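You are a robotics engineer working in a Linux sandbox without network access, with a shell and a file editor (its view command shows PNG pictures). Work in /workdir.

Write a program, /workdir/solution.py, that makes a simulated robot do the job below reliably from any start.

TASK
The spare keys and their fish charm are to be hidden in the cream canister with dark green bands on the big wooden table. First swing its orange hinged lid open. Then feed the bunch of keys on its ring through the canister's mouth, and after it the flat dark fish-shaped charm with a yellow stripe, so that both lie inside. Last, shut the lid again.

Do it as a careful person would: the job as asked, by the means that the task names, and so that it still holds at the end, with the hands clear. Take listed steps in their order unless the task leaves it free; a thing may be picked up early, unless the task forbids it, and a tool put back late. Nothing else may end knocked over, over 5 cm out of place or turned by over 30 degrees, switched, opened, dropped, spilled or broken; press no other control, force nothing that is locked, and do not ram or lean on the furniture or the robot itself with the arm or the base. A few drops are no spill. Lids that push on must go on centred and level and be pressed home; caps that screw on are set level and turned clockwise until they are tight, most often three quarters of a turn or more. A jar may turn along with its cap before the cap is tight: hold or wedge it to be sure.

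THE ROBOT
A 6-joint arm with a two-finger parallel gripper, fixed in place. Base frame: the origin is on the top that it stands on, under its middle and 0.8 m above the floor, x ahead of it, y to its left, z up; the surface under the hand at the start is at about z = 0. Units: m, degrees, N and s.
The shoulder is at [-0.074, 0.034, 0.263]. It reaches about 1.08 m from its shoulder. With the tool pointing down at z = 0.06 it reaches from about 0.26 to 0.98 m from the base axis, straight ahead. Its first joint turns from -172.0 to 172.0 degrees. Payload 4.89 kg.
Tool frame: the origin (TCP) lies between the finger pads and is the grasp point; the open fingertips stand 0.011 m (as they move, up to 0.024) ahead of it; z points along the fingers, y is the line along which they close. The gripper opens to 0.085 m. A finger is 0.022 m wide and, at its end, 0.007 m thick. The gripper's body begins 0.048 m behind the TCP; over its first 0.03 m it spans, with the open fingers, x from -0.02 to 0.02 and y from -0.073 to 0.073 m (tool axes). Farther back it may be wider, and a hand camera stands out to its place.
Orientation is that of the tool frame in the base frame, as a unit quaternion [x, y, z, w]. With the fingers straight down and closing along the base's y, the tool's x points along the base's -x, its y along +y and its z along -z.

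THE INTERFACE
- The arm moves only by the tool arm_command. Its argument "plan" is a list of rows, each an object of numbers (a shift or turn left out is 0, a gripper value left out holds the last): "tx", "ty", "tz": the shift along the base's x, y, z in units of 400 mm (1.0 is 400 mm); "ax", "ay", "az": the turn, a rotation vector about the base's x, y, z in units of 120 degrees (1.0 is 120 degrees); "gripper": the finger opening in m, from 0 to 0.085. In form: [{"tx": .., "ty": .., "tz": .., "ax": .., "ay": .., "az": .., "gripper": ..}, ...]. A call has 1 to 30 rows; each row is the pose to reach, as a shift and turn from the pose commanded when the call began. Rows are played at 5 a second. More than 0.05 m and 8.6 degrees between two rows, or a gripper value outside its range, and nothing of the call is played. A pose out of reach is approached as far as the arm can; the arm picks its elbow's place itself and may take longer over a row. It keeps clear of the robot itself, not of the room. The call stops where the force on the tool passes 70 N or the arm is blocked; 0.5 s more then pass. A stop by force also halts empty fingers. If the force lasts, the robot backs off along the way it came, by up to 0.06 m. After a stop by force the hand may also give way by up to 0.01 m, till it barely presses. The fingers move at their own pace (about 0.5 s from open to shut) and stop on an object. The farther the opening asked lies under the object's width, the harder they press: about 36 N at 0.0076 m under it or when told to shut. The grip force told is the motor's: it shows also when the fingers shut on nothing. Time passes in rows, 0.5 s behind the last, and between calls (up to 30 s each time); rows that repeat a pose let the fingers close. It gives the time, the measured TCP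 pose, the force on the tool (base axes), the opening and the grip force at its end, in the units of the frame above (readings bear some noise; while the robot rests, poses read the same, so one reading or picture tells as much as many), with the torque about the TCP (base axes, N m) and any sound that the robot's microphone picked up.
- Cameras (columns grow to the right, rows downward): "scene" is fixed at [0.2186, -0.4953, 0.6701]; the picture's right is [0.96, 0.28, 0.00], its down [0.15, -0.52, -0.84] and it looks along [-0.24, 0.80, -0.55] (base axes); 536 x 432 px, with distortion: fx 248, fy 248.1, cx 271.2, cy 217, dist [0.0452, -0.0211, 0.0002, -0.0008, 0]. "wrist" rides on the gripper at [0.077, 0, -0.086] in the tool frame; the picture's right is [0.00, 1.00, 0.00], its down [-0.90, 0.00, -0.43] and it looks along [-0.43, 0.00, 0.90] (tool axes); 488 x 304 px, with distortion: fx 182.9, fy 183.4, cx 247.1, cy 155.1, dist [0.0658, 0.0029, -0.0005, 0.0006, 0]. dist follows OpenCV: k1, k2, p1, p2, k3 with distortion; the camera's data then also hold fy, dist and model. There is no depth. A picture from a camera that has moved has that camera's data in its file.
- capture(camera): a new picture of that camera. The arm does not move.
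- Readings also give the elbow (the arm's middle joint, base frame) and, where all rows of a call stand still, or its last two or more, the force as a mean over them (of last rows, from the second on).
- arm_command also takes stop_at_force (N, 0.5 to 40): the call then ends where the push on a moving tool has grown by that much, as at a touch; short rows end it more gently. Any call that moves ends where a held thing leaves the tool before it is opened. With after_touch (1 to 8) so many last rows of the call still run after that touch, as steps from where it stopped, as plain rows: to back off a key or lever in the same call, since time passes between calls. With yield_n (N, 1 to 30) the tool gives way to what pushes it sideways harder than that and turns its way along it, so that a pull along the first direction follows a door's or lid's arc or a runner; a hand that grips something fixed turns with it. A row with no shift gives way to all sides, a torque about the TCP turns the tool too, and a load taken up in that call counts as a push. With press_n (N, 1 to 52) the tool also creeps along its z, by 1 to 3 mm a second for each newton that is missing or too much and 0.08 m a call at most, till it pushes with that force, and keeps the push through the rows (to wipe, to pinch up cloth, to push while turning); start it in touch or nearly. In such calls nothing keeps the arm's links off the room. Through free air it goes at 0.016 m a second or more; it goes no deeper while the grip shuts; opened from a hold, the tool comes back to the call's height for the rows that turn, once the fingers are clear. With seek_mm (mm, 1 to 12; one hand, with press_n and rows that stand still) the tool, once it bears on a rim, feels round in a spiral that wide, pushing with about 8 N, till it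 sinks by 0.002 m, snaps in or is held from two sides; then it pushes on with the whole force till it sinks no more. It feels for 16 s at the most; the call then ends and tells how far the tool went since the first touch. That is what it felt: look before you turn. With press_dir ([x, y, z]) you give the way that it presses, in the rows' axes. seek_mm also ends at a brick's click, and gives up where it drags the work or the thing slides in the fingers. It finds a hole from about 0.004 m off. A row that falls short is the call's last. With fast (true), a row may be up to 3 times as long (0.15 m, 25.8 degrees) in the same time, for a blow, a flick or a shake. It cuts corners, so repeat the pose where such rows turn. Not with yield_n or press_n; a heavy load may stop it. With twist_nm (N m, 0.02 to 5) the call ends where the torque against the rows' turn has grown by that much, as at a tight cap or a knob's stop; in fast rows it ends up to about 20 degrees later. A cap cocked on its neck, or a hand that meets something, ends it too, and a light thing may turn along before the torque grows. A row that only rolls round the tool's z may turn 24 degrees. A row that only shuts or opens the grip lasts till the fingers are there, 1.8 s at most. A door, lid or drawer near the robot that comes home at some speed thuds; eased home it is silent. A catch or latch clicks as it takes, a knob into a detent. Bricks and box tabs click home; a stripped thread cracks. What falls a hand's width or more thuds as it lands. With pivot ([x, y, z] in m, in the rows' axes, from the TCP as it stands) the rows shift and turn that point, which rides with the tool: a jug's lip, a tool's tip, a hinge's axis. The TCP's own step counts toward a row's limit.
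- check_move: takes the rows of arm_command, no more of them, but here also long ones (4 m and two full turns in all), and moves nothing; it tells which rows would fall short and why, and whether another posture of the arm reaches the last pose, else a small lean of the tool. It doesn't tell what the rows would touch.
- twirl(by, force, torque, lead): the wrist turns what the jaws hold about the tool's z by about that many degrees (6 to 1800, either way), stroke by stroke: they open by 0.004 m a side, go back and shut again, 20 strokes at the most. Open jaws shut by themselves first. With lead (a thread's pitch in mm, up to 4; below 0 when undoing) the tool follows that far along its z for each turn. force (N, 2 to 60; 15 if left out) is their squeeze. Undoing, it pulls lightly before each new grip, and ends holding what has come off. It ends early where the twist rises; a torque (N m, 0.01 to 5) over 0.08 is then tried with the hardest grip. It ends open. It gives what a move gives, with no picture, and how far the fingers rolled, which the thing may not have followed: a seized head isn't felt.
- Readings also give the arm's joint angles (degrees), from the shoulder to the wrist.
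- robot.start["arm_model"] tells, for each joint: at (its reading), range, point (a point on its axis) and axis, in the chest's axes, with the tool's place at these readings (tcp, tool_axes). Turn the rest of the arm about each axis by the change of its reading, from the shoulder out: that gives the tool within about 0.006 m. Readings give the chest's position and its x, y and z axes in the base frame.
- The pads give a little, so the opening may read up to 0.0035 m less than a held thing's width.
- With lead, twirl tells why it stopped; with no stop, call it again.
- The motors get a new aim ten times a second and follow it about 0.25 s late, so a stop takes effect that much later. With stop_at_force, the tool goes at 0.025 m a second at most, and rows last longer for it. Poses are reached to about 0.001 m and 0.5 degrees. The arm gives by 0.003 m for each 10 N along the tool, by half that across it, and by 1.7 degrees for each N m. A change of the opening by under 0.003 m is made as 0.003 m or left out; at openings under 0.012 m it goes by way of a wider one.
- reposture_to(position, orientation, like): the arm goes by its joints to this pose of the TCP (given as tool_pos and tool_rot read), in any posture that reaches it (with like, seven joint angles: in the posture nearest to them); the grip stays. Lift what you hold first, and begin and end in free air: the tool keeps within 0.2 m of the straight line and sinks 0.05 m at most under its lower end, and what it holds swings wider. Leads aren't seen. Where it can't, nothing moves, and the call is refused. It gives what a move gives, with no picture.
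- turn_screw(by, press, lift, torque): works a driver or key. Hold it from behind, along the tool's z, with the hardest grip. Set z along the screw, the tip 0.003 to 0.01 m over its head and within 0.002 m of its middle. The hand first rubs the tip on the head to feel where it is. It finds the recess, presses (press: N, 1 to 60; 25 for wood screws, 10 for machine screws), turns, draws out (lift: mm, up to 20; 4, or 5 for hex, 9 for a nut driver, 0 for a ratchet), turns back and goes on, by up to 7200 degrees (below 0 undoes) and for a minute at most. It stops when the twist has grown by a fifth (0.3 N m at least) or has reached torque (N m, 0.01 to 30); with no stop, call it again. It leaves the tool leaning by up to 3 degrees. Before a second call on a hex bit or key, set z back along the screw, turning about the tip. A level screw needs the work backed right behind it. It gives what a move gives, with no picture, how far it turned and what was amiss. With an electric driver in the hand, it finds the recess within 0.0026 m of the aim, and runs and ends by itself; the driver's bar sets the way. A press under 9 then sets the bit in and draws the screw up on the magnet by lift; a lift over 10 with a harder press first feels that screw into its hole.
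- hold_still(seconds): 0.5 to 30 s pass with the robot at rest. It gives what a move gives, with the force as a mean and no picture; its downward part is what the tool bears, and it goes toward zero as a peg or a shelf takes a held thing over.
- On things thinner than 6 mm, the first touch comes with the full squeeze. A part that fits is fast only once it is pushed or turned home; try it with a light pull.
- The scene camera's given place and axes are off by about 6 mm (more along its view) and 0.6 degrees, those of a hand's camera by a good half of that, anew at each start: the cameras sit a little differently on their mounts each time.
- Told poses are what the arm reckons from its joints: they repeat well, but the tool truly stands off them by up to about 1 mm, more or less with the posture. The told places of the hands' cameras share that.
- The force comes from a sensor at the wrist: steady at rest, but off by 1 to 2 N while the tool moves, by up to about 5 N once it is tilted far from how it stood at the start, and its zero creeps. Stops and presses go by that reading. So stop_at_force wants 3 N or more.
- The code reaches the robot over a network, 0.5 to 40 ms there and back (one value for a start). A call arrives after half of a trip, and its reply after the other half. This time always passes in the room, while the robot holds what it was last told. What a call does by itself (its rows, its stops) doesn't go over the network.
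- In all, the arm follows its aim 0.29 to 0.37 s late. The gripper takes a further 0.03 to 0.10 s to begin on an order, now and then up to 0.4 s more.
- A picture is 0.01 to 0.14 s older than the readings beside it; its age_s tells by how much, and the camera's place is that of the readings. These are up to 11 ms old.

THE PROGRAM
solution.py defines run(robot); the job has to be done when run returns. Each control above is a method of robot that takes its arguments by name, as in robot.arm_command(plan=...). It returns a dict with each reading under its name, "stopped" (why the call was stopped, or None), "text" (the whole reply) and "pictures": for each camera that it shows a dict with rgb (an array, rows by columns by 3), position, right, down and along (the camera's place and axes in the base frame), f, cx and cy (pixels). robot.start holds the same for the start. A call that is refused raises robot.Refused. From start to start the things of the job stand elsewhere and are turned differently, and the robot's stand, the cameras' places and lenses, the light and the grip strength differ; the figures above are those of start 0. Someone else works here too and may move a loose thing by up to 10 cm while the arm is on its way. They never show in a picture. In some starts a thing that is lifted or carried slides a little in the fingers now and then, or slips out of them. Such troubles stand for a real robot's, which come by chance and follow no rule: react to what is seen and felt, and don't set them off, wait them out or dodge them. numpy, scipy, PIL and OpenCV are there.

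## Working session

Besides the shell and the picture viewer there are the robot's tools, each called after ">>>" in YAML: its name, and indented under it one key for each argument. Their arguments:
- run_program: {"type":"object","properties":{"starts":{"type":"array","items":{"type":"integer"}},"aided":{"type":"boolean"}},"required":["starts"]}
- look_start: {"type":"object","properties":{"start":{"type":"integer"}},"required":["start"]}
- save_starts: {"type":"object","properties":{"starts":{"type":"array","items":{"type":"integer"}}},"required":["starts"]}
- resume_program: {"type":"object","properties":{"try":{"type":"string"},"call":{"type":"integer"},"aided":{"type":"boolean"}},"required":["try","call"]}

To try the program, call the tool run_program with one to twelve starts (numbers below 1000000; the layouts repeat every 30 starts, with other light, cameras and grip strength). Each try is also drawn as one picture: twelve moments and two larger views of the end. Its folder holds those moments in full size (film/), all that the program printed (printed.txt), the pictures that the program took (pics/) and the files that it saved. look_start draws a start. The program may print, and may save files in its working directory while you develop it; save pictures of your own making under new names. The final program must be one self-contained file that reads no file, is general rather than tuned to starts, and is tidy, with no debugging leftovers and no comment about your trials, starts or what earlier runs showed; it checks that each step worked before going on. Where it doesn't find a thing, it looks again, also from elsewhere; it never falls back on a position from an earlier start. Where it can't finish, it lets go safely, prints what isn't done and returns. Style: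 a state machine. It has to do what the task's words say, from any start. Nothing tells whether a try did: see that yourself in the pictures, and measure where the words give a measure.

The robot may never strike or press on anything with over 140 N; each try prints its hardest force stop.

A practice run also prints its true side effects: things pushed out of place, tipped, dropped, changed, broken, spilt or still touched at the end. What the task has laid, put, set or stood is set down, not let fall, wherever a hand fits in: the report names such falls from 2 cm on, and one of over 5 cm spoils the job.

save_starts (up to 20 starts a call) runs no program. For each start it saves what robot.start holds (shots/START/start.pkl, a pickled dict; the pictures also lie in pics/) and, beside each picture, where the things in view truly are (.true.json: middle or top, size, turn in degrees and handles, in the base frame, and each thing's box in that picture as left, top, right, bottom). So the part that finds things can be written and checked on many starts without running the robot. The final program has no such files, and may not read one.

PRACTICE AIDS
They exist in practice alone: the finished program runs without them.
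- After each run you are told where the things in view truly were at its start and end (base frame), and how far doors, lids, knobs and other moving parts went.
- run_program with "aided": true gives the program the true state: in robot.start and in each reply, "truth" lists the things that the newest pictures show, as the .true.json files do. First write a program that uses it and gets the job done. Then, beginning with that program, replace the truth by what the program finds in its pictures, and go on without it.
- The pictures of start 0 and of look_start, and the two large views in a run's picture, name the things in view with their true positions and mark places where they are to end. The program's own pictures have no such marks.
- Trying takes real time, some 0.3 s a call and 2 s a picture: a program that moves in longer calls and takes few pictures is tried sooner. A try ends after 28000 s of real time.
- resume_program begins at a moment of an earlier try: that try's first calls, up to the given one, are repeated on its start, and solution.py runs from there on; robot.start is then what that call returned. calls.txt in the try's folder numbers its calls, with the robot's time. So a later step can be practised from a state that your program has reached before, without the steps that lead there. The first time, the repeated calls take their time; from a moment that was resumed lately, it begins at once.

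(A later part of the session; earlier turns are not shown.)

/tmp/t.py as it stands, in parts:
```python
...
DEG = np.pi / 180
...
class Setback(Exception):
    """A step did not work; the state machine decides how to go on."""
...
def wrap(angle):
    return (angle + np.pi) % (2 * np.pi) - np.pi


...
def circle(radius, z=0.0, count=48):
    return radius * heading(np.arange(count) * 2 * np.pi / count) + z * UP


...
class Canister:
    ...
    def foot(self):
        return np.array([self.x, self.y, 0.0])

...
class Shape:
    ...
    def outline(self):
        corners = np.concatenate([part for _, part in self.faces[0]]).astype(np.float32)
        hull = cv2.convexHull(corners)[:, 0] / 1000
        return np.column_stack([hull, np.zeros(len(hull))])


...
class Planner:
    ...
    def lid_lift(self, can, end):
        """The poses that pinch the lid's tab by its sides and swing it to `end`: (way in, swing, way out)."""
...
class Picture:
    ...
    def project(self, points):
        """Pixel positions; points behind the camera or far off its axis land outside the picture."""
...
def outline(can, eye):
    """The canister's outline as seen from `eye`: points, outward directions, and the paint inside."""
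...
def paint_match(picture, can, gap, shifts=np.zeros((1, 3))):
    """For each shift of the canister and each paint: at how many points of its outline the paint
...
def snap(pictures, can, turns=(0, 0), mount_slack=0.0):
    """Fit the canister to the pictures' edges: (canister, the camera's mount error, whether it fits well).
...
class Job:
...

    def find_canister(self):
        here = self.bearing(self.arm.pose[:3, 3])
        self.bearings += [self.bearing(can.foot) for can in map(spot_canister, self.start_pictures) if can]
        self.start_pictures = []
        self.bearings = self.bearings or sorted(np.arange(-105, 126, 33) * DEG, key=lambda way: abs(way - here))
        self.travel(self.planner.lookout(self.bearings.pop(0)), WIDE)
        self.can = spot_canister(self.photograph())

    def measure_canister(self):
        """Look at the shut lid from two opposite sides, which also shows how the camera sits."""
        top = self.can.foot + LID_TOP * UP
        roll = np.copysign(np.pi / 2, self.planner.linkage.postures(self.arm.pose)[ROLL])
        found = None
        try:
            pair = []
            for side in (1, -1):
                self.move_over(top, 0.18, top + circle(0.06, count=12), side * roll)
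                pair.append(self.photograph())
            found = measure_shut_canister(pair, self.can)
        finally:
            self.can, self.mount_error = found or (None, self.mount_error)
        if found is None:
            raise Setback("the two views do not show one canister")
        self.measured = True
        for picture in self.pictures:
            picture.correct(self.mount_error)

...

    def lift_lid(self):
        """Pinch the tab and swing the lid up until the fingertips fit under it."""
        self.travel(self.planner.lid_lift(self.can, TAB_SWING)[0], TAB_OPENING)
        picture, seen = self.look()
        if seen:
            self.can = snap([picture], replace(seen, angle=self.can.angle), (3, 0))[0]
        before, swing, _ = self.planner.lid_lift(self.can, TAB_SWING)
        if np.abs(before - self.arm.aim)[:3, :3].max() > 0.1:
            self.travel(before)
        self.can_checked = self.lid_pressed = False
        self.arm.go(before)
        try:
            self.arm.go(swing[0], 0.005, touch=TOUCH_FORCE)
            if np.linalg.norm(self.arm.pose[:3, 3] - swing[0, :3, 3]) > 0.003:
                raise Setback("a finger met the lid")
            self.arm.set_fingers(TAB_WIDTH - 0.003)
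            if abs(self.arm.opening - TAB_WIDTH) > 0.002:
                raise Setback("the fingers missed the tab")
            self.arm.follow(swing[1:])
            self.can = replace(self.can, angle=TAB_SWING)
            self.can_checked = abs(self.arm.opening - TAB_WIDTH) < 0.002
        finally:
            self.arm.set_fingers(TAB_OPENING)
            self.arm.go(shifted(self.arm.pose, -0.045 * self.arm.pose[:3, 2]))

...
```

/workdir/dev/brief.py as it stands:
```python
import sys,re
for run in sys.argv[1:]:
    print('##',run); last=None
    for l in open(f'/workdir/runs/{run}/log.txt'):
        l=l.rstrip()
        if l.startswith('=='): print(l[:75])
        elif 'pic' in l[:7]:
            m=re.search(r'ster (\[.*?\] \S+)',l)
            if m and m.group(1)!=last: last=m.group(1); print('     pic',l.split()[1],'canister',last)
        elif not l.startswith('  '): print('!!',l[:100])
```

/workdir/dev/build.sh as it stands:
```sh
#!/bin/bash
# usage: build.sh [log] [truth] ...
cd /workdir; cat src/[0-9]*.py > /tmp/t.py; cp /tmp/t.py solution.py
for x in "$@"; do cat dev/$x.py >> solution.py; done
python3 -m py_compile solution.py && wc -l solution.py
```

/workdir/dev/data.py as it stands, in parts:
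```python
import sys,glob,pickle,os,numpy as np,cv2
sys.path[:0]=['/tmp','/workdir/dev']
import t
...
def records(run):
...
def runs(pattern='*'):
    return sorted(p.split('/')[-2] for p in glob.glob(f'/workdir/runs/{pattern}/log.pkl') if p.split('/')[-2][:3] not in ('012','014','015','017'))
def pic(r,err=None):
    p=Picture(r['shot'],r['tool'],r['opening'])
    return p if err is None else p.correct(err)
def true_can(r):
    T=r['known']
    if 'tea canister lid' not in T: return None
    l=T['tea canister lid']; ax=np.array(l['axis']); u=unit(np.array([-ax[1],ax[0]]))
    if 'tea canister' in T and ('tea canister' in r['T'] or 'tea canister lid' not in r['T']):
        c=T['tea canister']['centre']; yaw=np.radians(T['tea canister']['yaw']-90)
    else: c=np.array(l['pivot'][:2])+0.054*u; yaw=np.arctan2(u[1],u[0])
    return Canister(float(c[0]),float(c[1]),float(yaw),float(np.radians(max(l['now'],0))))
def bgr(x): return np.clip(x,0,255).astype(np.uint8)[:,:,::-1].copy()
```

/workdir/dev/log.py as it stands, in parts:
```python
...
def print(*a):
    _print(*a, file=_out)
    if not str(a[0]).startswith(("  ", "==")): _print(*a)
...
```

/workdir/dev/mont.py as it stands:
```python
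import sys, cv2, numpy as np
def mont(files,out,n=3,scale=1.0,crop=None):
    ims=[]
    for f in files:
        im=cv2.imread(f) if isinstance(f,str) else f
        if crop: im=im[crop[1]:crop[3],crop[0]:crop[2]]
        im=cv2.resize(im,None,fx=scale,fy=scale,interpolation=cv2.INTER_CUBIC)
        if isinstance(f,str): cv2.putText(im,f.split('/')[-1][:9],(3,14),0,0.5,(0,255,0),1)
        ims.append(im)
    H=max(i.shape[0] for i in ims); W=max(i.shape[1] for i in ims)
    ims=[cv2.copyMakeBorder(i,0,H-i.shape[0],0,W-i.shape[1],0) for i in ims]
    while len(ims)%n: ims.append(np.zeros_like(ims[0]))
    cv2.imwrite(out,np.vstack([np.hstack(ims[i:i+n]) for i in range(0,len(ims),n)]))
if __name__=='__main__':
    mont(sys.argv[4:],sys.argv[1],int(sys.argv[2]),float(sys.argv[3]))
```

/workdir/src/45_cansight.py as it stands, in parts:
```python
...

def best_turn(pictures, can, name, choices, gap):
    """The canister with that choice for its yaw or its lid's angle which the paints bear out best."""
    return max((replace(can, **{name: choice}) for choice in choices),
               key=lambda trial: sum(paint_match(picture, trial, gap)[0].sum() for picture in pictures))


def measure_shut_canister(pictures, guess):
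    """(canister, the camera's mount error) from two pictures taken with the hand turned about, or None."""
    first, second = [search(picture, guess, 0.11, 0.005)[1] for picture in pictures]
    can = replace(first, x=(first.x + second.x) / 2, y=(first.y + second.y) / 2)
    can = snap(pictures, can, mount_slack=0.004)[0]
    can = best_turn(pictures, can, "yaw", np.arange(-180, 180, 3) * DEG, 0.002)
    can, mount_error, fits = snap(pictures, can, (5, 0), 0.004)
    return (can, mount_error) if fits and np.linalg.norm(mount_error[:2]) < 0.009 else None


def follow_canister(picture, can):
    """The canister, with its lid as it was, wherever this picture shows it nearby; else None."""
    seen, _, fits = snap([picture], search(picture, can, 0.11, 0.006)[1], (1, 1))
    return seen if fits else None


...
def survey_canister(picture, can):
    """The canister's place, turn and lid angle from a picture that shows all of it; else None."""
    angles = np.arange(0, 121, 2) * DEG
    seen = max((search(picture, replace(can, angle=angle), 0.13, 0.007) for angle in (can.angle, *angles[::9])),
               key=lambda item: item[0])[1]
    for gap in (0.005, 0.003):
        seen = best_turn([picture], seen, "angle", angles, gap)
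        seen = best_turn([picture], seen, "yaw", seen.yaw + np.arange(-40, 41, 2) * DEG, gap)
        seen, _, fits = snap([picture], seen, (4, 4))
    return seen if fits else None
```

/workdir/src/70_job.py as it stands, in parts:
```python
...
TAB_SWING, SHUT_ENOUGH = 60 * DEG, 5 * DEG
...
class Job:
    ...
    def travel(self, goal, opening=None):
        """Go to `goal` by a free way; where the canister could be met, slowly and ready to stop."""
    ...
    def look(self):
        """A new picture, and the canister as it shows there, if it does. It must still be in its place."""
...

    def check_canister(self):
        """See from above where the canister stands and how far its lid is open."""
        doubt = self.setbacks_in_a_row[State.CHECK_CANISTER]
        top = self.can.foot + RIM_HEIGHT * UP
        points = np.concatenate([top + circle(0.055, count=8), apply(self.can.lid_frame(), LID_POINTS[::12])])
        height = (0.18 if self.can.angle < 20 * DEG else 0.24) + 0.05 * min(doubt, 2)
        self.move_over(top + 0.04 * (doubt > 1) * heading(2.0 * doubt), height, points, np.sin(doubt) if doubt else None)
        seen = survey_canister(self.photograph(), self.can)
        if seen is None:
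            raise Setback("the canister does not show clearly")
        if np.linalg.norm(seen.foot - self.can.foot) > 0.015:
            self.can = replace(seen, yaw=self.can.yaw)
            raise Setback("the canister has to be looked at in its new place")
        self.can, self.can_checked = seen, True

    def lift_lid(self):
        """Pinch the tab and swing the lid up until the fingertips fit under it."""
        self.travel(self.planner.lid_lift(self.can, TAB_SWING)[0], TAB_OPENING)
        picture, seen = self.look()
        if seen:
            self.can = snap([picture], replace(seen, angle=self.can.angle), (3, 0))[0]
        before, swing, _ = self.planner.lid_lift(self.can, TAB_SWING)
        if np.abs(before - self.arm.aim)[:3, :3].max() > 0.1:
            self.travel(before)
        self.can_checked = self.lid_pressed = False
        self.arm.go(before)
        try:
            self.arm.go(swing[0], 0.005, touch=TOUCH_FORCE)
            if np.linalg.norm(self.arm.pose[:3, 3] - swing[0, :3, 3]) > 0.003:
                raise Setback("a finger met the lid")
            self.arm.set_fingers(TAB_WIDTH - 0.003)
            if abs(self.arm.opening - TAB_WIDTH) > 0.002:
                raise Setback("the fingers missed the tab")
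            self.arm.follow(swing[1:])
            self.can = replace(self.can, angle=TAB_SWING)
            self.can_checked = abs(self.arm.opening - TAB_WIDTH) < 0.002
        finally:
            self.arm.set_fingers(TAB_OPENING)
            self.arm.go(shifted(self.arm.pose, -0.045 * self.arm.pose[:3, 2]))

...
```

```bash
cd /workdir; cat > /tmp/v.py <<'E'
import sys; sys.path.insert(0,'/workdir/dev')
from data import *
R={r['n']:r for r in records('025_start62')}
ims=[]
for n in (12,14,36,42):
    r=R[n]; p=pic(r,r['mount']); im=cv2.resize(bgr(p.rgb),None,fx=3,fy=3,interpolation=cv2.INTER_CUBIC)
    c=true_can(r); px=p.project(c.foot[None]+[0,0,0.137])[0]*3
    x,y=int(px[0]),int(px[1]); ims.append(im[max(y-280,0):y+280,max(x-280,0):x+280])
    can=Canister(*r['can'])
    print(n,[ (a,round(paint_match(p,replace(c,yaw=a*DEG),0.003)[0].sum(),1)) for a in range(80,150,4)])
mont(ims,'/tmp/m.png',2)
E
python3 /tmp/v.py
```

```text
12 [(80, np.float64(28.0)), (84, np.float64(29.2)), (88, np.float64(28.1)), (92, np.float64(28.4)), (96, np.float64(26.0)), (100, np.float64(24.2)), (104, np.float64(31.8)), (108, np.float64(33.2)), (112, np.float64(35.8)), (116, np.float64(40.3)), (120, np.float64(47.9)), (124, np.float64(35.1)), (128, np.float64(35.1)), (132, np.float64(32.6)), (136, np.float64(31.6)), (140, np.float64(24.3)), (144, np.float64(29.4)), (148, np.float64(27.8))]
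14 [(80, np.float64(27.4)), (84, np.float64(28.2)), (88, np.float64(28.4)), (92, np.float64(29.1)), (96, np.float64(29.2)), (100, np.float64(30.7)), (104, np.float64(29.7)), (108, np.float64(30.1)), (112, np.float64(29.9)), (116, np.float64(30.6)), (120, np.float64(28.9)), (124, np.float64(29.6)), (128, np.float64(29.5)), (132, np.float64(29.5)), (136, np.float64(29.7)), (140, np.float64(29.5)), (144, np.float64(29.6)), (148, np.float64(29.5))]
36 [(80, np.float64(35.2)), (84, np.float64(34.9)), (88, np.float64(35.2)), (92, np.float64(34.8)), (96, np.float64(32.2)), (100, np.float64(30.6)), (104, np.float64(37.6)), (108, np.float64(39.5)), (112, np.float64(40.7)), (116, np.float64(49.0)), (120, np.float64(53.0)), (124, np.float64(42.4)), (128, np.float64(40.8)), (132, np.float64(39.7)), (136, np.float64(35.4)), (140, np.float64(31.9)), (144, np.float64(34.8)), (148, np.float64(35.6))]
42 [(80, np.float64(25.7)), (84, np.float64(25.7)), (88, np.float64(25.9)), (92, np.float64(26.4)), (96, np.float64(27.2)), (100, np.float64(27.7)), (104, np.float64(27.8)), (108, np.float64(28.3)), (112, np.float64(28.0)), (116, np.float64(28.0)), (120, np.float64(27.4)), (124, np.float64(27.9)), (128, np.float64(27.7)), (132, np.float64(27.8)), (136, np.float64(27.6)), (140, np.float64(27.7)), (144, np.float64(27.6)), (148, np.float64(27.6))]
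```

View /tmp/m.png

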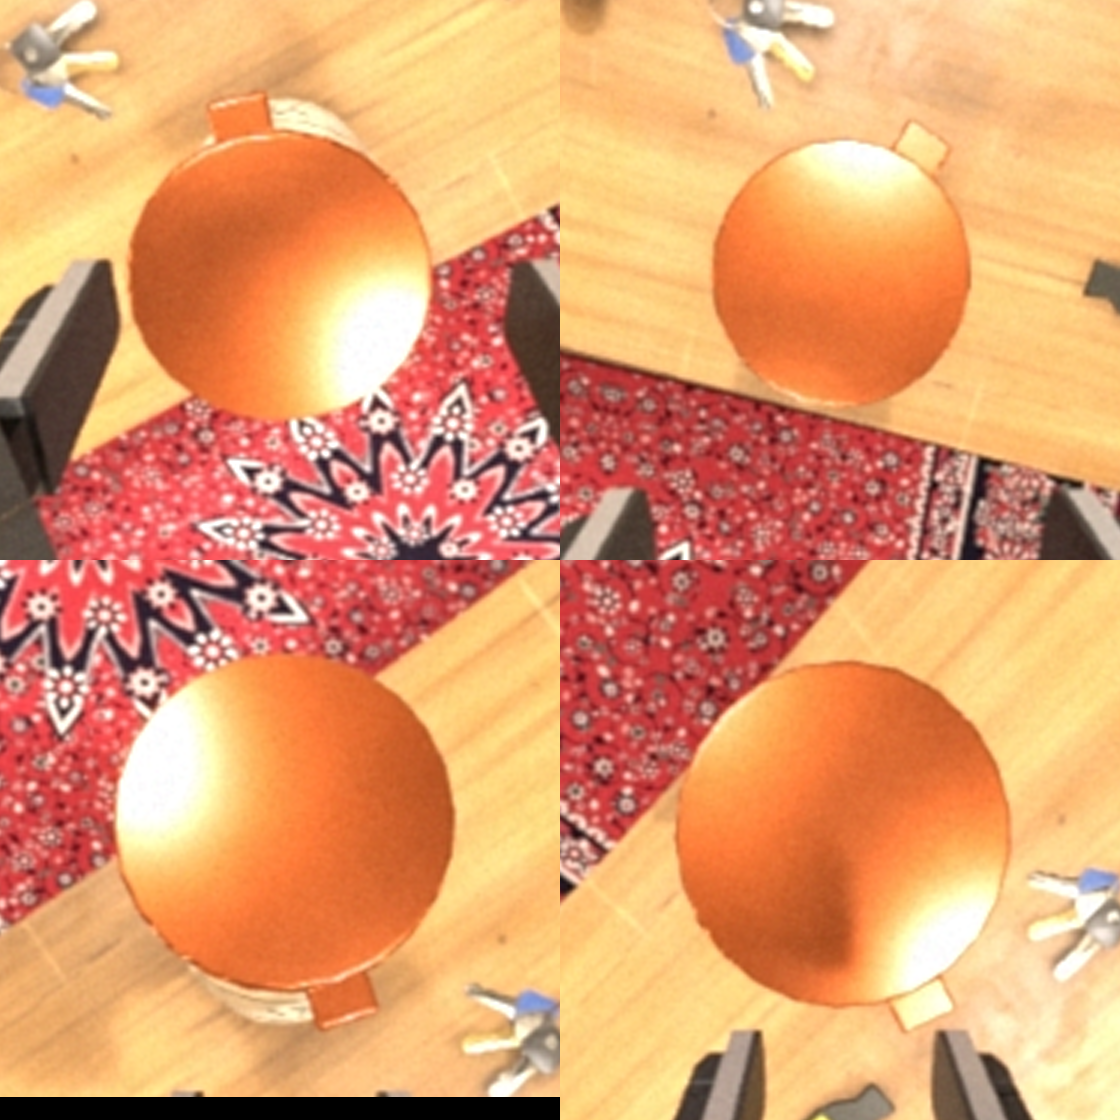

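```bash
cd /workdir; cat > /tmp/v.py <<'E'
import sys; sys.path.insert(0,'/workdir/dev')
from data import *
yaws=np.arange(-180,180,3)*DEG
for run in runs('02[0-5]*')+runs('01[89]*'):
    R=records(run); s=run+' '
    for st in ('measure_canister','lift_lid'):
        rs=[r for r in R if r['state']==st][:2]
        for r in rs[:2 if st[0]=='m' else 1]:
            c=true_can(r)
            if c is None or c.angle>0.1: continue
            m=[x for x in R if x['state'] not in('find_canister','measure_canister')][0]['mount']
            p=pic(r,m); c=snap([p],c)[0]
            sc=np.array([paint_match(p,replace(c,yaw=y),0.002)[0].sum() for y in yaws])
            far=np.abs(wrap(yaws-c.yaw))>15*DEG
            s+=' | %s peak %4.1f err %4.0f other %4.1f'%(st[:1],sc.max()-np.median(sc),wrap(yaws[sc.argmax()]-c.yaw)/DEG,sc[far].max()-np.median(sc))
    print(s)
E
python3 /tmp/v.py
```

```text
020_start15  | m peak 17.1 err   -0 other  3.1 | m peak 16.6 err    0 other  3.4 | l peak 14.2 err   -0 other  2.9
020_start24  | m peak 12.5 err   -1 other  2.7 | m peak 15.1 err   -1 other  2.8 | l peak  9.9 err   -7 other  3.1
020_start27  | m peak 13.5 err   -1 other  3.0 | m peak 12.5 err   -1 other  3.1 | l peak 12.4 err   -1 other  2.7
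021_start16  | m peak 16.3 err   -0 other  3.0 | m peak 16.7 err   -0 other  3.0 | l peak  9.7 err    0 other  3.1
021_start2  | m peak 13.9 err   -1 other  3.1 | m peak 15.0 err   -1 other  2.9 | l peak 18.2 err   -1 other  3.3
021_start27  | m peak 13.7 err   -1 other  3.3 | m peak 12.7 err   -1 other  3.0 | l peak 14.1 err   -1 other  3.3
021_start3  | m peak 17.5 err   -1 other  2.6 | m peak 16.8 err   -1 other  2.9 | l peak 14.2 err   -1 other  2.9
021_start4  | m peak 16.9 err    1 other  3.0 | m peak 16.4 err    1 other  2.8 | l peak 16.6 err    1 other  2.9
021_start5  | m peak 17.2 err    1 other  3.1 | m peak 15.7 err    1 other  2.8 | l peak  3.7 err   -2 other  0.9
022_start10  | m peak 13.2 err   -0 other  7.2 | m peak 11.2 err    0 other  7.0 | l peak 16.8 err    0 other  3.0
022_start16  | m peak 17.1 err   -0 other  3.3 | m peak 17.3 err   -0 other  3.0 | l peak  8.9 err   -0 other  3.1
022_start17  | m peak 16.5 err   -0 other  2.8 | m peak 16.9 err   -0 other  2.8 | l peak 16.8 err   -0 other  3.1
022_start18  | m peak 15.4 err    2 other  2.7 | m peak 16.6 err   -1 other  3.1 | l peak 14.9 err    2 other  2.5
022_start19  | m peak 15.0 err    0 other  2.5 | m peak 16.9 err    0 other  2.4 | l peak 16.4 err   -0 other  2.7
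022_start21  | m peak  8.0 err    2 other  2.8 | m peak 15.2 err   -1 other  2.9 | l peak  2.6 err   -1 other  2.2
022_start22  | m peak 15.5 err    1 other  5.3 | m peak 13.4 err    1 other  4.4 | l peak  5.3 err    1 other  1.3
022_start27  | m peak 13.4 err   -1 other  2.9 | m peak 13.2 err   -1 other  3.2 | l peak 12.3 err   -1 other  3.1
023_start30  | m peak 16.5 err   -0 other  2.6 | m peak 16.8 err   -0 other  2.5 | l peak 14.9 err    0 other  2.8
023_start31  | m peak 16.9 err   -0 other  3.9 | m peak 18.2 err   -0 other  4.7 | l peak 15.0 err    0 other  2.9
023_start36  | m peak 17.4 err   -1 other  2.8 | m peak 16.5 err   -1 other  2.6 | l peak 14.2 err   -1 other  4.9
023_start37  | m peak 13.2 err   -2 other  2.8 | m peak 16.0 err    1 other  3.3 | l peak 14.1 err    1 other  3.0
023_start46  | m peak 16.9 err   -0 other  3.1 | m peak 14.5 err    0 other  3.2 | l peak  6.7 err    0 other  3.0
023_start48  | m peak 15.4 err   -1 other  3.2 | m peak 16.2 err   -1 other  3.1 | l peak 15.4 err    2 other  2.9
023_start53  | m peak 18.1 err   -1 other  2.9 | m peak 18.3 err   -1 other  2.8 | l peak 12.9 err   -1 other  4.0
023_start55  | m peak 17.9 err   -0 other  2.6 | m peak 17.3 err   -0 other  2.7 | l peak 15.3 err    0 other  3.0
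023_start56  | m peak 15.3 err    1 other  2.3 | m peak 15.8 err    1 other  2.6 | l peak 14.5 err   -2 other  2.7
023_start57  | m peak 14.2 err   -1 other  2.9 | m peak 14.0 err   -1 other  2.8 | l peak 13.2 err   -1 other  3.2
023_start58  | m peak 15.7 err   -1 other  3.0 | m peak 14.9 err   -1 other  2.8 | l peak 17.2 err   -1 other  3.0
023_start59  | m peak 15.8 err    1 other  2.8 | m peak 15.9 err    1 other  2.7 | l peak  4.4 err    1 other  0.7
024_start19  | m peak 15.8 err    0 other  2.5 | m peak 17.2 err    0 other  2.6 | l peak 17.3 err    0 other  3.0
024_start30  | m peak 16.4 err   -0 other  2.6 | m peak 17.7 err   -0 other  2.8 | l peak 17.5 err   -0 other  2.9
024_start56  | m peak 15.2 err    1 other  2.3 | m peak 15.4 err    1 other  2.7 | l peak 15.6 err    1 other  2.9
025_start62  | m peak  9.8 err   -1 other  2.8 | m peak 13.8 err   -1 other  2.4 | l peak 15.7 err   -1 other  3.1
025_start63  | m peak 17.2 err   -1 other  3.0 | m peak 17.7 err   -1 other  2.7 | l peak 16.4 err   -1 other  3.1
025_start76  | m peak 16.2 err    0 other  4.0 | m peak 16.8 err    0 other  3.8 | l peak 15.3 err   -0 other  3.4
025_start78  | m peak 14.6 err   -1 other  2.8 | m peak 16.3 err   -1 other  3.2 | l peak 14.5 err    2 other  2.0
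025_start86  | m peak 14.4 err    1 other  3.1 | m peak 15.9 err    1 other  2.9 | l peak 11.8 err    1 other  2.8
025_start87  | m peak 14.5 err   -1 other  3.4 | m peak 15.4 err   -1 other  3.1 | l peak  7.9 err   -1 other  3.0Traceback (most recent call last):
  File "/tmp/v.py", line 11, in <module>
    m=[x for x in R if x['state'] not in('find_canister','measure_canister')][0]['mount']
      ~~~~~~~~~~~~~~~~~~~~~~~~~~~~~~~~~~~~~~~~~~~~~~~~~~~~~~~~~~~~~~~~~~~~~~~~~~^^^^^^^^^
KeyError: 'mount'
```

```bash
cd /workdir; python3 - <<'E'
p='src/45_cansight.py'; s=open(p).read()
old=s[s.index("def best_turn("):s.index("def measure_shut_canister")]
new='''def best_turn(pictures, can, name, choices, gap, least_gain=0.0):
    """The canister with that choice for its yaw or its lid's angle which the paints bear out best."""
    def score(trial):
        return sum(paint_match(picture, trial, gap)[0].sum() for picture in pictures)

    best = max((replace(can, **{name: choice}) for choice in choices), key=score)
    return best if score(best) >= score(can) + least_gain else can


def best_yaw(pictures, can, gap):
    """As glare can hide the lid's tab, the yaw changes only if the pictures clearly speak for it."""
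    return best_turn(pictures, can, "yaw", wrap(can.yaw + np.arange(-180, 180, 2) * DEG), gap, 6.0)


'''
s=s.replace(old,new)
s=s.replace('''    can = best_turn(pictures, can, "yaw", np.arange(-180, 180, 3) * DEG, 0.002)
    can, mount_error, fits = snap(pictures, can, (5, 0), 0.004)''','''    can, mount_error, fits = snap(pictures, best_yaw(pictures, can, 0.002), (5, 0), 0.004)''')
s=s.replace('''        seen = best_turn([picture], seen, "yaw", seen.yaw + np.arange(-40, 41, 2) * DEG, gap)
        seen, _, fits = snap([picture], seen, (4, 4))''','''        seen, _, fits = snap([picture], best_yaw([picture], seen, gap), (4, 4))''')
open(p,'w').write(s)
p='src/70_job.py'; s=open(p).read()
old=s[s.index("        picture, seen = self.look()\n        if seen:\n            self.can = snap"):s.index("        self.can_checked = self.lid_pressed = False")]
new='''        picture, seen = self.look()
        if seen:
            expected = self.can.yaw
            self.can = snap([picture], best_yaw([picture], replace(seen, angle=self.can.angle), 0.002), (3, 0))[0]
            if abs(wrap(self.can.yaw - expected)) > 10 * DEG:
                raise Setback("the tab is not where it was expected")
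        before, swing, _ = self.planner.lid_lift(self.can, TAB_SWING)
        if np.abs(before - self.arm.aim)[:3, :3].max() > 0.1:
            self.travel(before)
'''
s=s.replace(old,new)
open(p,'w').write(s)
E
dev/build.sh log; cat > /tmp/v.py <<'E'
import sys; sys.path.insert(0,'/workdir/dev')
from data import *
import time
errs=[]
for run in runs('02[0-5]*'):
    R=records(run)
    for r in R:
        c=true_can(r)
        if c is None or r['can'] is None or 'tea canister lid' not in r['T']: continue
        prior=Canister(*r['can'])
        if r['state']=='check_canister':
            p=pic(r,r['mount']); t0=time.time(); s=survey_canister(p,replace(prior,yaw=c.yaw+np.random.choice([-4,4])*DEG)); dt=time.time()-t0
        elif r['state']=='lift_lid':
            p=pic(r,r['mount']); s=follow_canister(p,prior)
            if s: s=snap([p],best_yaw([p],replace(s,angle=prior.angle),0.002),(3,0))[0]
        else: continue
        if s is None: print(run,r['n'],r['state'],'None'); continue
        e=[1000*np.hypot(s.x-c.x,s.y-c.y),wrap(s.yaw-c.yaw)/DEG,(s.angle-c.angle)/DEG]; errs.append(e)
        if e[0]>3 or abs(e[1])>2.5 or abs(e[2])>4: print(run,r['n'],r['state'],np.round(e,1),round(c.angle/DEG))
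    pair=[pic(r) for r in R if r['state']=='measure_canister'][-2:]; r=[r for r in R if r['state']=='measure_canister'][-1]
    m=measure_shut_canister(pair,Canister(*r['can'])); c=true_can(r)
    if m is None or abs(wrap(m[0].yaw-c.yaw))>2*DEG: print(run,'measure',m and wrap(m[0].yaw-c.yaw)/DEG)
errs=np.array(errs); print(len(errs),np.abs(errs).mean(0),np.abs(errs).max(0),dt)
E
python3 /tmp/v.py
```

```text
1639 solution.py
020_start15 20 check_canister [0.4 3.9 0. ] 0
020_start24 29 lift_lid [ 1.8 -5.4  0. ] 0
020_start24 38 lift_lid [ 1.7 -2.6  0. ] 0
022_start21 9 lift_lid None
022_start21 11 check_canister None
022_start21 14 check_canister [1.6 2.8 1.4] 0
025_start62 120 check_canister None
131 [1.3898 0.6027 0.4616] [2.8687 5.4165 3.0773] 0.38744020462036133
```

```bash
cd /workdir; python3 dev/brief.py 020_start24 | head -30; cat > /tmp/v.py <<'E'
import sys; sys.path.insert(0,'/workdir/dev')
from data import *
ims=[]
for run,n in (('020_start24',29),('020_start24',38),('022_start21',9),('022_start21',11),('025_start62',120),('020_start15',20)):
    r={r['n']:r for r in records(run)}[n]; p=pic(r,r['mount']); im=cv2.resize(bgr(p.rgb),None,fx=1.5,fy=1.5,interpolation=cv2.INTER_CUBIC)
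    c=true_can(r)
    for q in p.project(outline(c,p.eye)[0])*1.5+0.25: cv2.circle(im,(int(q[0]),int(q[1])),1,(0,255,0),-1)
    ims.append(im); print(r['can'],c)
mont(ims,'/tmp/m.png',2)
E
python3 /tmp/v.py
```

```text
## 020_start24
== find_canister  None cpu 0.4
     pic 2 canister [-0.013, 0.774, 0.065] -5.0/0
== measure_canister  can -0.0125 0.7760 yaw 0.0 lid 0.0 cpu 1.1
== find_thing keys can -0.0113 0.7735 yaw -94.2 lid 0.0 cpu 1.5
== find_thing fish can -0.0113 0.7735 yaw -94.2 lid 0.0 cpu 3.3
== pick fish can -0.0113 0.7735 yaw -94.2 lid 0.0 cpu 4.9
== set_aside fish can -0.0113 0.7735 yaw -94.2 lid 0.0 cpu 6.4
== lift_lid fish can -0.0113 0.7735 yaw -94.2 lid 0.0 cpu 8.4
!! MOVED call 31 t 77 lift_lid tea canister [-0.013, 0.774] -5.0 -> [0.038, 0.758] -4.0 tool [-0.03  0.
!! LIFT_LID: the fingers missed the tab
== check_canister fish can -0.0113 0.7742 yaw -98.8 lid 0.0 cpu 8.6
     pic 36 canister [0.038, 0.758, 0.065] -4.0/0
== lift_lid fish can 0.0397 0.7583 yaw -93.4 lid 0.0 cpu 9.8
== push_lid_open fish can 0.0396 0.7585 yaw -95.6 lid 60.0 cpu 9.9
     pic 46 canister [0.04, 0.759, 0.065] -5.0/0
== check_canister fish can 0.0396 0.7585 yaw -95.6 lid 105.0 cpu 10.4
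== pick keys can 0.0409 0.7583 yaw -94.6 lid 105.0 cpu 11.4
!! MOVED call 63 t 137 pick bunch of keys [0.104, 0.493] -44.0 -> [0.101, 0.49] -40.0 tool [0.13 0.47 0
!! PICK: the keys slipped out of the fingers
== find_thing keys can 0.0409 0.7583 yaw -94.6 lid 105.0 cpu 12.7
== pick keys can 0.0409 0.7583 yaw -94.6 lid 105.0 cpu 14.8
== feed keys can 0.0409 0.7583 yaw -94.6 lid 105.0 cpu 16.3
== check_inside keys can 0.0408 0.7587 yaw -94.6 lid 105.0 cpu 16.7
== pick fish can 0.0408 0.7587 yaw -94.6 lid 105.0 cpu 17.9
== feed fish can 0.0408 0.7587 yaw -94.6 lid 105.0 cpu 20.6
== check_inside fish can 0.0405 0.7586 yaw -94.6 lid 105.0 cpu 21.2
== shut_lid fish can 0.0405 0.7586 yaw -94.6 lid 105.0 cpu 21.4
== check_canister fish can 0.0405 0.7586 yaw -94.6 lid 6.0 cpu 21.8
(-0.011323011683538187, 0.7734934450885927, -1.6439539396547738, 0.0) Canister(x=-0.013, y=0.774, yaw=-1.6580627893946132, angle=-0.0)
(0.03971778558147421, 0.7582785422222306, -1.6292896584297027, 0.0) Canister(x=0.038, y=0.758, yaw=-1.6406094968746698, angle=-0.0)
(0.07881031212033193, 0.7161093437944147, 2.853274912114112, 3.94440825888531e-11) Canister(x=0.016, y=0.748, yaw=-3.4382986264288293, angle=-0.0)
(0.07881031212033193, 0.7161093437944147, 2.853274912114112, 3.94440825888531e-11) Canister(x=0.016, y=0.748, yaw=-3.4382986264288293, angle=-0.0)
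(0.5985875869948051, 0.4695100025940379, 2.0629512471614198, 0.10471975511965978) Canister(x=0.6, y=0.468, yaw=-4.223696789826278, angle=-0.0)
(0.10839347387899889, 0.6848861890792334, 0.3859583895055143, 0.0) Canister(x=0.092, y=0.741, yaw=0.3665191429188092, angle=-0.0)
```

View /tmp/m.png

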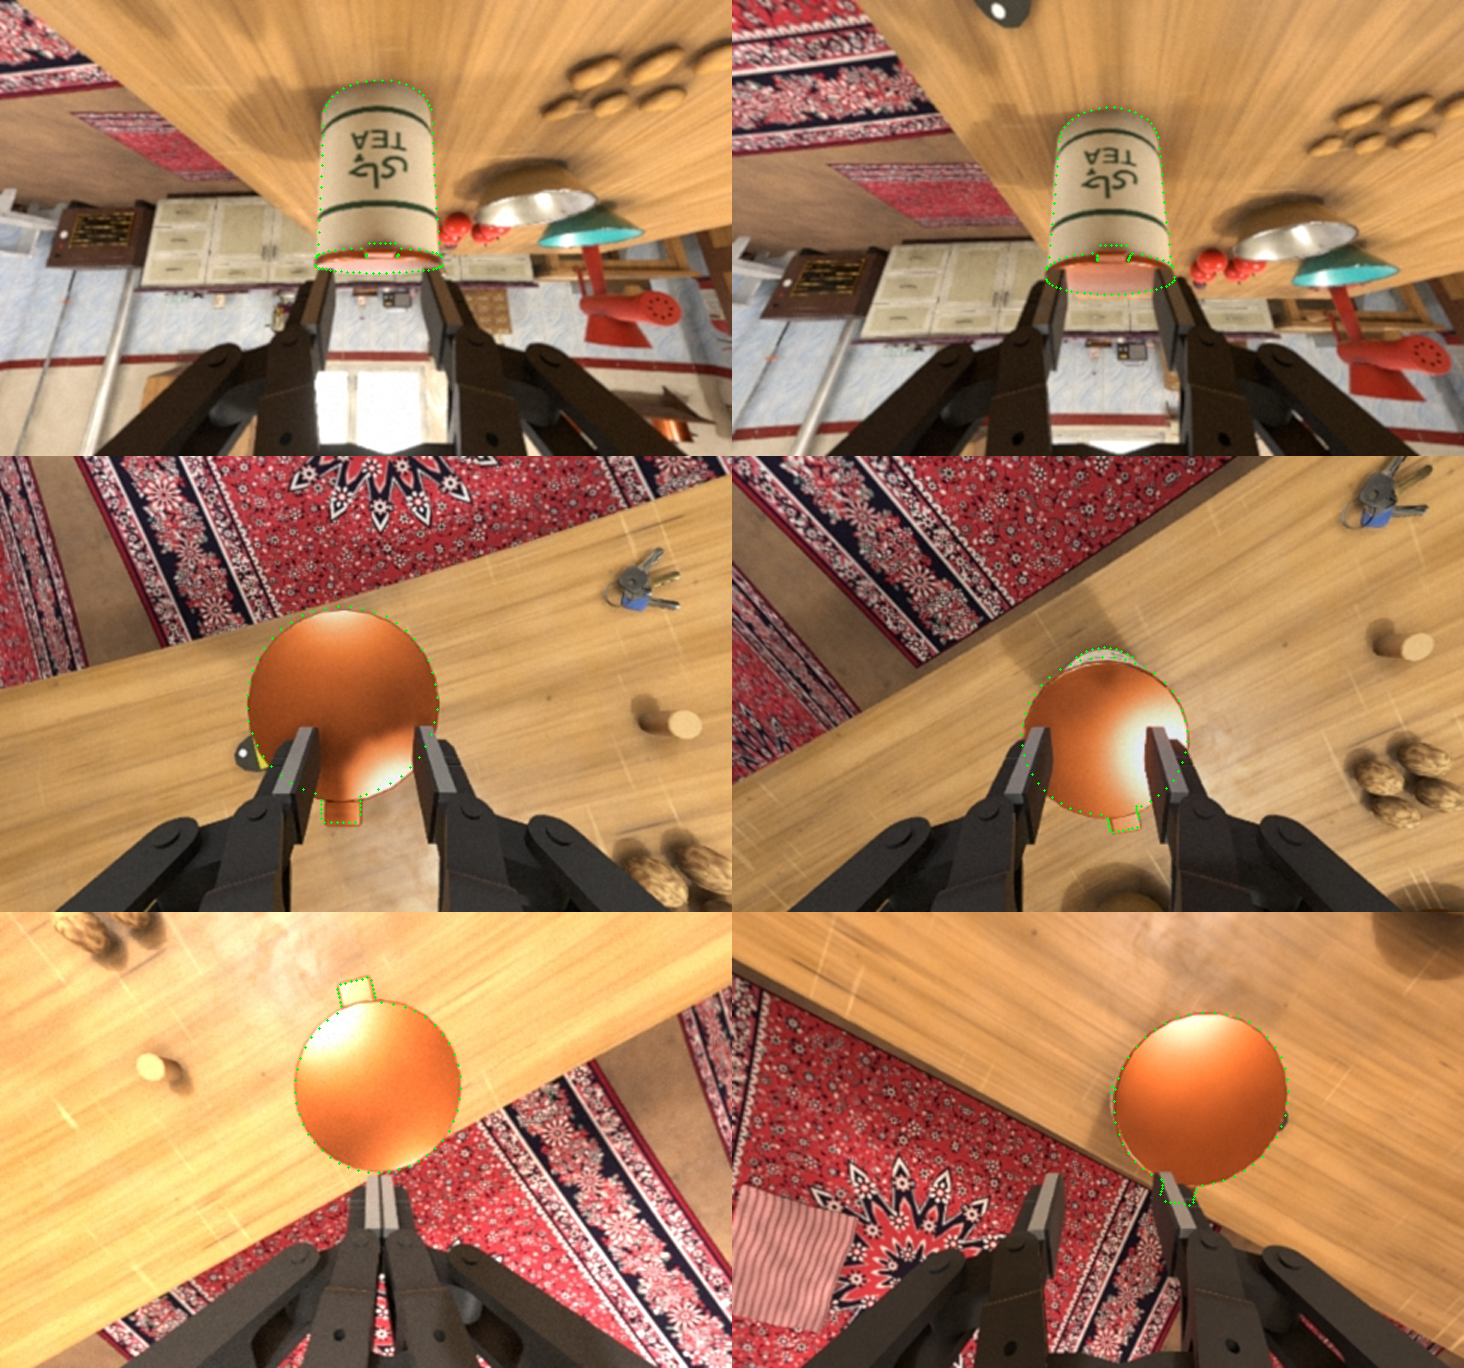

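```bash
cd /workdir; grep -n -B14 -A22 "slipped out" runs/025_start63/log.txt | cut -c1-220; echo; grep -n -B14 -A8 "slipped out" runs/025_start76/log.txt | cut -c1-220
```

```text
88-      follow_canister None
89-      mark_shift [ 1.7 -0.2 -0. ]
90-      find bunch of keys 0.2626 0.4144 yaw 23.0 face 0
91-      grasp 0.032 0.0 180 tilt 0 cost 0.02
92-    54 t132.9 rows 1  p [0.2919 0.427  0.059 ] err [-0.1  0.1 -0.1] F [-0.4, 0.4, 1.3] op 0.0168  
93-    55 t135.0 rows 7 {'stop_at_force': 4.0} p [0.2921 0.427  0.0329] err [ 0.1  0.1 -0.2] F [-0.5, -0.5, 1.1] op 0.0168  
94-    56 t137.9 rows 15 {'stop_at_force': 4.0} p [0.2923 0.4271 0.0243] err [0.3 0.2 5.2] F [-0.2, -0.4, 1.4] op 0.0168 stopped in row 12: the force on the tool changed b 
95-    57 t138.8 rows 1  p [0.2918 0.4268 0.0248] err [-0.2 -0.1 -0.2] F [-0.3, -0.3, 0.8] op 0.0168  
96-    58 t140.1 rows 2  p [0.2918 0.4267 0.0247] err [-0.2 -0.2 -0.3] F [-0.2, -0.2, 0.6] op 0.0088  
97-    59 t141.8 rows 5  p [0.2917 0.4266 0.074 ] err [-0.1 -0.1 -0.7] F [-0.3, -0.6, 0.2] op 0.0088  
98-== feed bunch of keys can 0.5807 0.5647 yaw -103.9 lid 104.8 cpu 11.0
99-    60 t143.9 rows 10  p [0.3198 0.4459 0.1762] err [-94.2 -57.7  -7. ] F [-0.4, -0.5, 0.2] op 0.0 stopped in row 6: the held thing left the tool; th ['heard: thud']
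100-    61 t145.0 rows 2  p [0.2919 0.4266 0.1742] err [ 0.1 -0.1 -0.2] F [-0.1, -0.2, 0.5] op 0.0  
101-    62 t146.1 rows 2  p [0.2918 0.4267 0.1493] err [ 0.   0.  -0.2] F [-0.6, -0.5, 1.1] op 0.0  
102:FEED: the bunch of keys slipped out of the fingers
103-== check_canister bunch of keys can 0.5807 0.5647 yaw -103.9 lid 104.8 cpu 11.3
104-    63 t149.2 rows 12  p [0.6446 0.5815 0.2753] err [ 0.2 -0.3  0. ] F [-0.5, -0.6, 0.0] op 0.0  
105-    64 t150.5 rows 3 {'stop_at_force': 7.0} p [0.6446 0.5816 0.2756] err [ 0.2 -0.2  0.3] F [-0.4, -0.3, 0.1] op 0.0  
106-   pic 65 eye [0.5817 0.5636 0.3704] keys [0.226, 0.474, 0.003] 117.0/180 gnet [0.456, 0.42, 0.003] -135.0/0 ster [0.58, 0.567, 0.065] -14.0/0  lid [0.597, 0.634, 0.183] 105.5/None
107-      survey_canister 0.5807 0.5651 yaw -103.9 lid 104.8
108-== find_thing bunch of keys can 0.5807 0.5651 yaw -103.9 lid 104.8 cpu 11.8
109-      find None
110-    66 t157.8 rows 4 {'stop_at_force': 7.0} p [0.5493 0.5322 0.2631] err [ 0.  -0.4  0.3] F [-0.2, 0.2, 0.6] op 0.0  
111-    67 t160.5 rows 10  p [0.3304 0.411  0.2363] err [-0.   0.1 -0.2] F [0.2, 0.2, 0.6] op 0.0  
112-   pic 68 eye [0.27   0.3589 0.32  ] keys [0.226, 0.474, 0.003] 117.0/180 gnet [0.456, 0.42, 0.003] -135.0/0 ster [0.58, 0.567, 0.065] -14.0/0  lid [0.597, 0.634, 0.183] 105.5/None
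113-      follow_canister None
114-      mark_shift [-0.1 -0.6  0. ]
115-      find bunch of keys 0.2246 0.4727 yaw 115.0 face 1
116-== pick bunch of keys can 0.5807 0.5651 yaw -103.9 lid 104.8 cpu 15.4
117-    69 t166.9 rows 18  p [0.1979 0.519  0.1213] err [ 0.2 -0.4 -0.1] F [-0.6, -0.4, -0.3] op 0.0  
118-   pic 70 eye [0.2258 0.4719 0.2239] keys [0.226, 0.474, 0.003] 117.0/180 gnet [0.456, 0.42, 0.003] -135.0/0 ster [0.58, 0.567, 0.065] -14.0/0  lid [0.597, 0.634, 0.183] 105.5/None
119-      follow_canister None
120-      mark_shift [-0.4 -0.2 -0. ]
121-      find bunch of keys 0.2261 0.4733 yaw 115.0 face 1
122-    71 t169.4 rows 6  p [0.2127 0.5027 0.0741] err [ 0.1  0.4 -0.1] F [-0.4, -0.4, 0.3] op 0.0168  
123-   pic 72 eye [0.2468 0.4321 0.1608] keys [0.226, 0.474, 0.003] 117.0/180 gnet [0.456, 0.42, 0.003] -135.0/0 ster [0.58, 0.567, 0.065] -14.0/0  lid [0.597, 0.634, 0.183] 105.5/None
124-      follow_canister None

82-      find bunch of keys 0.1090 0.6810 yaw 76.0 face 0
83-    51 t131.8 rows 4 {'stop_at_force': 7.0} p [0.1164 0.7119 0.0745] err [-0.3 -0.2  0.3] F [0.3, -0.9, -0.7] op 0.0168  
84-   pic 52 eye [0.0996 0.637  0.161 ] keys [0.108, 0.682, 0.003] 74.0/0 gnet [-0.048, 0.943, 0.003] -92.0/0 ster [0.118, 0.88, 0.065] 61.0/0  lid [0.056, 0.913, 0.183] 106.6/None
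85-      follow_canister None
86-      mark_shift [ 1.3  1.5 -0. ]
87-      find bunch of keys 0.1090 0.6816 yaw 74.0 face 0
88-      grasp 0.032 0.0 180 tilt 0 cost 0.00
89-    53 t133.0 rows 1  p [0.1173 0.7123 0.0594] err [-0.5 -0.1  0.3] F [1.0, -0.4, -0.1] op 0.0168  
90-    54 t135.0 rows 7 {'stop_at_force': 4.0} p [0.1174 0.7119 0.0334] err [-0.4 -0.5  0.3] F [0.4, 0.0, 0.0] op 0.0168  
91-    55 t138.2 rows 15 {'stop_at_force': 4.0} p [0.1172 0.7124 0.0245] err [-0.6  0.   5.4] F [0.1, -1.1, -0.2] op 0.0168 stopped in row 13: the force on the tool changed b 
92-    56 t139.0 rows 1  p [0.1187 0.7121 0.0253] err [ 0.9 -0.3  0.1] F [0.3, -0.6, -0.6] op 0.0168  
93-    57 t140.3 rows 2  p [0.1186 0.7121 0.0251] err [ 0.8 -0.3 -0.1] F [-0.2, -0.7, -0.9] op 0.0088  
94-    58 t141.7 rows 5  p [0.1185 0.7121 0.0722] err [-0.1  0.  -2.9] F [-0.3, -0.9, -1.1] op 0.0 stopped in row 5: the held thing left the tool; th 
95-MOVED call 58 t 142 pick bunch of keys [0.11, 0.681] 71.0 -> [0.111, 0.687] 72.0 tool [0.12 0.71 0.03] [0.12 0.71 0.07]
96:PICK: the bunch of keys slipped out of the fingers
97-== find_thing bunch of keys can 0.1186 0.8793 yaw -28.5 lid 105.7 cpu 9.8
98-    59 t144.0 rows 7  p [0.1268 0.6922 0.2382] err [ 0.2 -0.2 -0.2] F [0.0, -0.1, -0.6] op 0.0  
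99-   pic 60 eye [0.1116 0.612  0.3205] keys [0.111, 0.687, 0.003] 72.0/0 gnet [-0.048, 0.943, 0.003] -92.0/0 ster [0.118, 0.88, 0.065] 61.0/0  lid [0.056, 0.913, 0.183] 106.6/None
100-      follow_canister None
101-      mark_shift [2.1 2.3 0. ]
102-      find bunch of keys 0.1120 0.6843 yaw 72.0 face 0
103-== pick bunch of keys can 0.1186 0.8793 yaw -28.5 lid 105.7 cpu 11.5
104-    61 t147.0 rows 3  p [0.1269 0.7217 0.1944] err [ 0.2 -0.6 -0. ] F [0.5, 0.0, -0.7] op 0.0  
```

```bash
cd /workdir; python3 - <<'E'
import glob,re
for f in sorted(glob.glob('runs/0*/log.txt')):
    run=f.split('/')[1]
    if run[:3] in ('024',): continue
    L=open(f).read().split('\n'); s=''; cur=None; t0=None
    for i,l in enumerate(L):
        if l.startswith('== pick'): cur=l.split()[2]
        m=re.match(r'\s+grasp (\S+) (\S+) (\S+) tilt (\S+)',l)
        if m:
            s+=' | %s %s t%s'%(cur[:4],m.group(1),m.group(4)); t0=None; first=i
        m=re.match(r'\s+\d+ t([\d.]+) rows (\d+).* p \[(.*?)\] err.* op ([\d.]+)',l)
        if m and s:
            if t0 is None and m.group(2)=='2' and 'stop' not in l: t0=float(m.group(1)); s+=' w%.1f'%(1000*float(m.group(4)))
            if 'held thing left' in l and t0: s+=' SLIP dt%.1f z%.3f'%(float(m.group(1))-t0,float(m.group(3).split()[2]))
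    print(run,s)
E
```

```text
016_start1 
016_start16 
016_start2 
016_start20 
016_start27 
016_start5 
017_start27 
018_start10 
018_start11 
018_start12 
018_start13 
018_start14 
018_start16 
018_start3 
018_start4 
018_start6 
018_start7 
018_start8 
018_start9 
019_start15 
019_start17 
019_start24  | fish -0.005 t0 w40.0
020_start15  | fish -0.005 t-10 w39.8 | keys 0.032 t10 w8.6 | fish -0.005 t0 w39.4
020_start24  | fish -0.005 t0 w40.0 | keys 0.032 t10 w8.4 SLIP dt2.1 z0.077 | keys 0.032 t10 w8.4 | fish -0.005 t5 w39.2
020_start27  | keys 0.032 t-5 w8.7 | fish -0.005 t-35 | fish -0.005 t35 | fish -0.005 t-35 | fish -0.005 t35 | fish -0.005 t-35 | fish -0.005 t35 | fish -0.005 t-35 | fish -0.005 t35 | fish -0.005 t-35 | fish -0.005 t35 | fish -0.005 t-35 w42.0
021_start16  | fish -0.005 t54 w0.0 | keys 0.032 t12 w0.0 | keys 0.032 t12 w0.0 | keys 0.0205 t12 w8.7 | fish -0.005 t54 w62.7
021_start2  | fish -0.005 t3 w39.2 | keys 0.032 t12 w8.8 | fish -0.005 t6 w39.2
021_start27  | keys 0.0205 t12 w8.7 | fish -0.005 t57 w0.0
021_start3  | fish -0.005 t3 w39.9 | keys 0.032 t12 w0.0 | keys 0.032 t12 w0.0 | keys 0.0205 t12 w8.7 | fish -0.005 t6 w39.3
021_start4  | fish -0.005 t0 w39.5 | keys 0.032 t12 w0.0 | keys 0.032 t12 w0.0 | keys 0.0205 t12 w8.7 | fish -0.005 t6 w39.1
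021_start5  | fish -0.005 t-12 w39.2 | keys 0.032 t12 w0.0 | keys 0.032 t12 w0.0 | keys 0.0205 t12 w8.9 | fish -0.005 t6 w39.2
022_start10  | keys 0.032 t0 w8.8 | fish 0.029 t-33 w27.2
022_start16  | fish -0.005 t-21 w39.5 | keys 0.032 t0 w8.7 | fish -0.005 t-12 w39.9
022_start17  | fish -0.005 t0 w39.6 | keys 0.032 t0 w8.6 | fish -0.005 t3 w39.2
022_start18  | keys 0.032 t0 w8.9 SLIP dt1.4 z0.063 | keys 0.032 t0 w8.9 | fish -0.005 t3 w39.6
022_start19  | keys 0.032 t0 w8.9 SLIP dt3.4 z0.154 | keys 0.032 t0 w8.9 | fish -0.005 t0 w39.2
022_start21  | fish -0.005 t-15 w39.3 | keys 0.032 t0 w8.8 | fish -0.005 t0 w39.3
022_start22  | keys 0.0205 t0 w8.3 | fish -0.005 t0 w39.0
022_start27  | fish -0.005 t-24 w39.9 | keys 0.032 t-6 w8.7 | fish -0.005 t-12 w39.6
023_start30  | keys 0.032 t-12 w8.5 | fish -0.005 t0 w39.1
023_start31  | keys 0.032 t0 w8.8 | fish -0.005 t-9 w39.2
023_start36  | keys 0.032 t0 w8.9 | fish -0.005 t0 w39.3
023_start37  | keys 0.0205 t0 w8.4 | fish -0.005 t0 w39.1
023_start46  | fish -0.005 t-21 w39.6 | keys 0.032 t0 w8.8 | fish -0.005 t0 w39.2
023_start48  | keys 0.032 t0 w8.7 | fish -0.005 t3 w39.5
023_start53  | keys 0.032 t0 w8.7 | fish -0.005 t0 w39.1
023_start55  | keys 0.032 t0 w8.7 | fish -0.005 t0 w39.1
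023_start56  | keys 0.032 t0 w8.8 SLIP dt8.4 z0.299 | keys 0.032 t0 w8.8 SLIP dt5.2 z0.295 | keys -0.03 t39 w0.0 | keys 0.032 t-18 w0.0 | keys 0.032 t36 w8.4 | fish -0.005 t0 w40.0
023_start57  | fish -0.005 t-24 w40.0 | keys -0.03 t6 w25.2 SLIP dt11.7 z0.168 | fish -0.005 t-6 w39.2
023_start58  | fish -0.005 t-12 w39.7 | keys 0.032 t0 w8.9 | fish -0.005 t9 w40.0
023_start59  | keys 0.032 t0 w8.9 | fish -0.005 t3 w39.1
025_start62  | fish -0.005 t0 w39.2 | bunc 0.032 t-9 w8.8 | fish -0.005 t9 w39.2
025_start63  | fish -0.005 t0 w40.0 | bunc 0.032 t0 w8.8 SLIP dt3.8 z0.176 | bunc 0.032 t0 w8.5 | fish -0.005 t0 w39.3
025_start76  | fish -0.005 t-21 w39.3 | bunc 0.032 t0 w8.8 SLIP dt1.4 z0.072 | bunc 0.032 t0 w8.8 | fish -0.005 t-12 w39.3
025_start78  | bunc 0.032 t0 w8.9 | fish -0.005 t6 w40.0
025_start86  | bunc 0.032 t0 w8.8 | fish -0.005 t0 w39.9
025_start87  | fish -0.005 t-21 w39.9 | bunc 0.032 t-6 w8.7 | fish -0.005 t-24 w39.5
```

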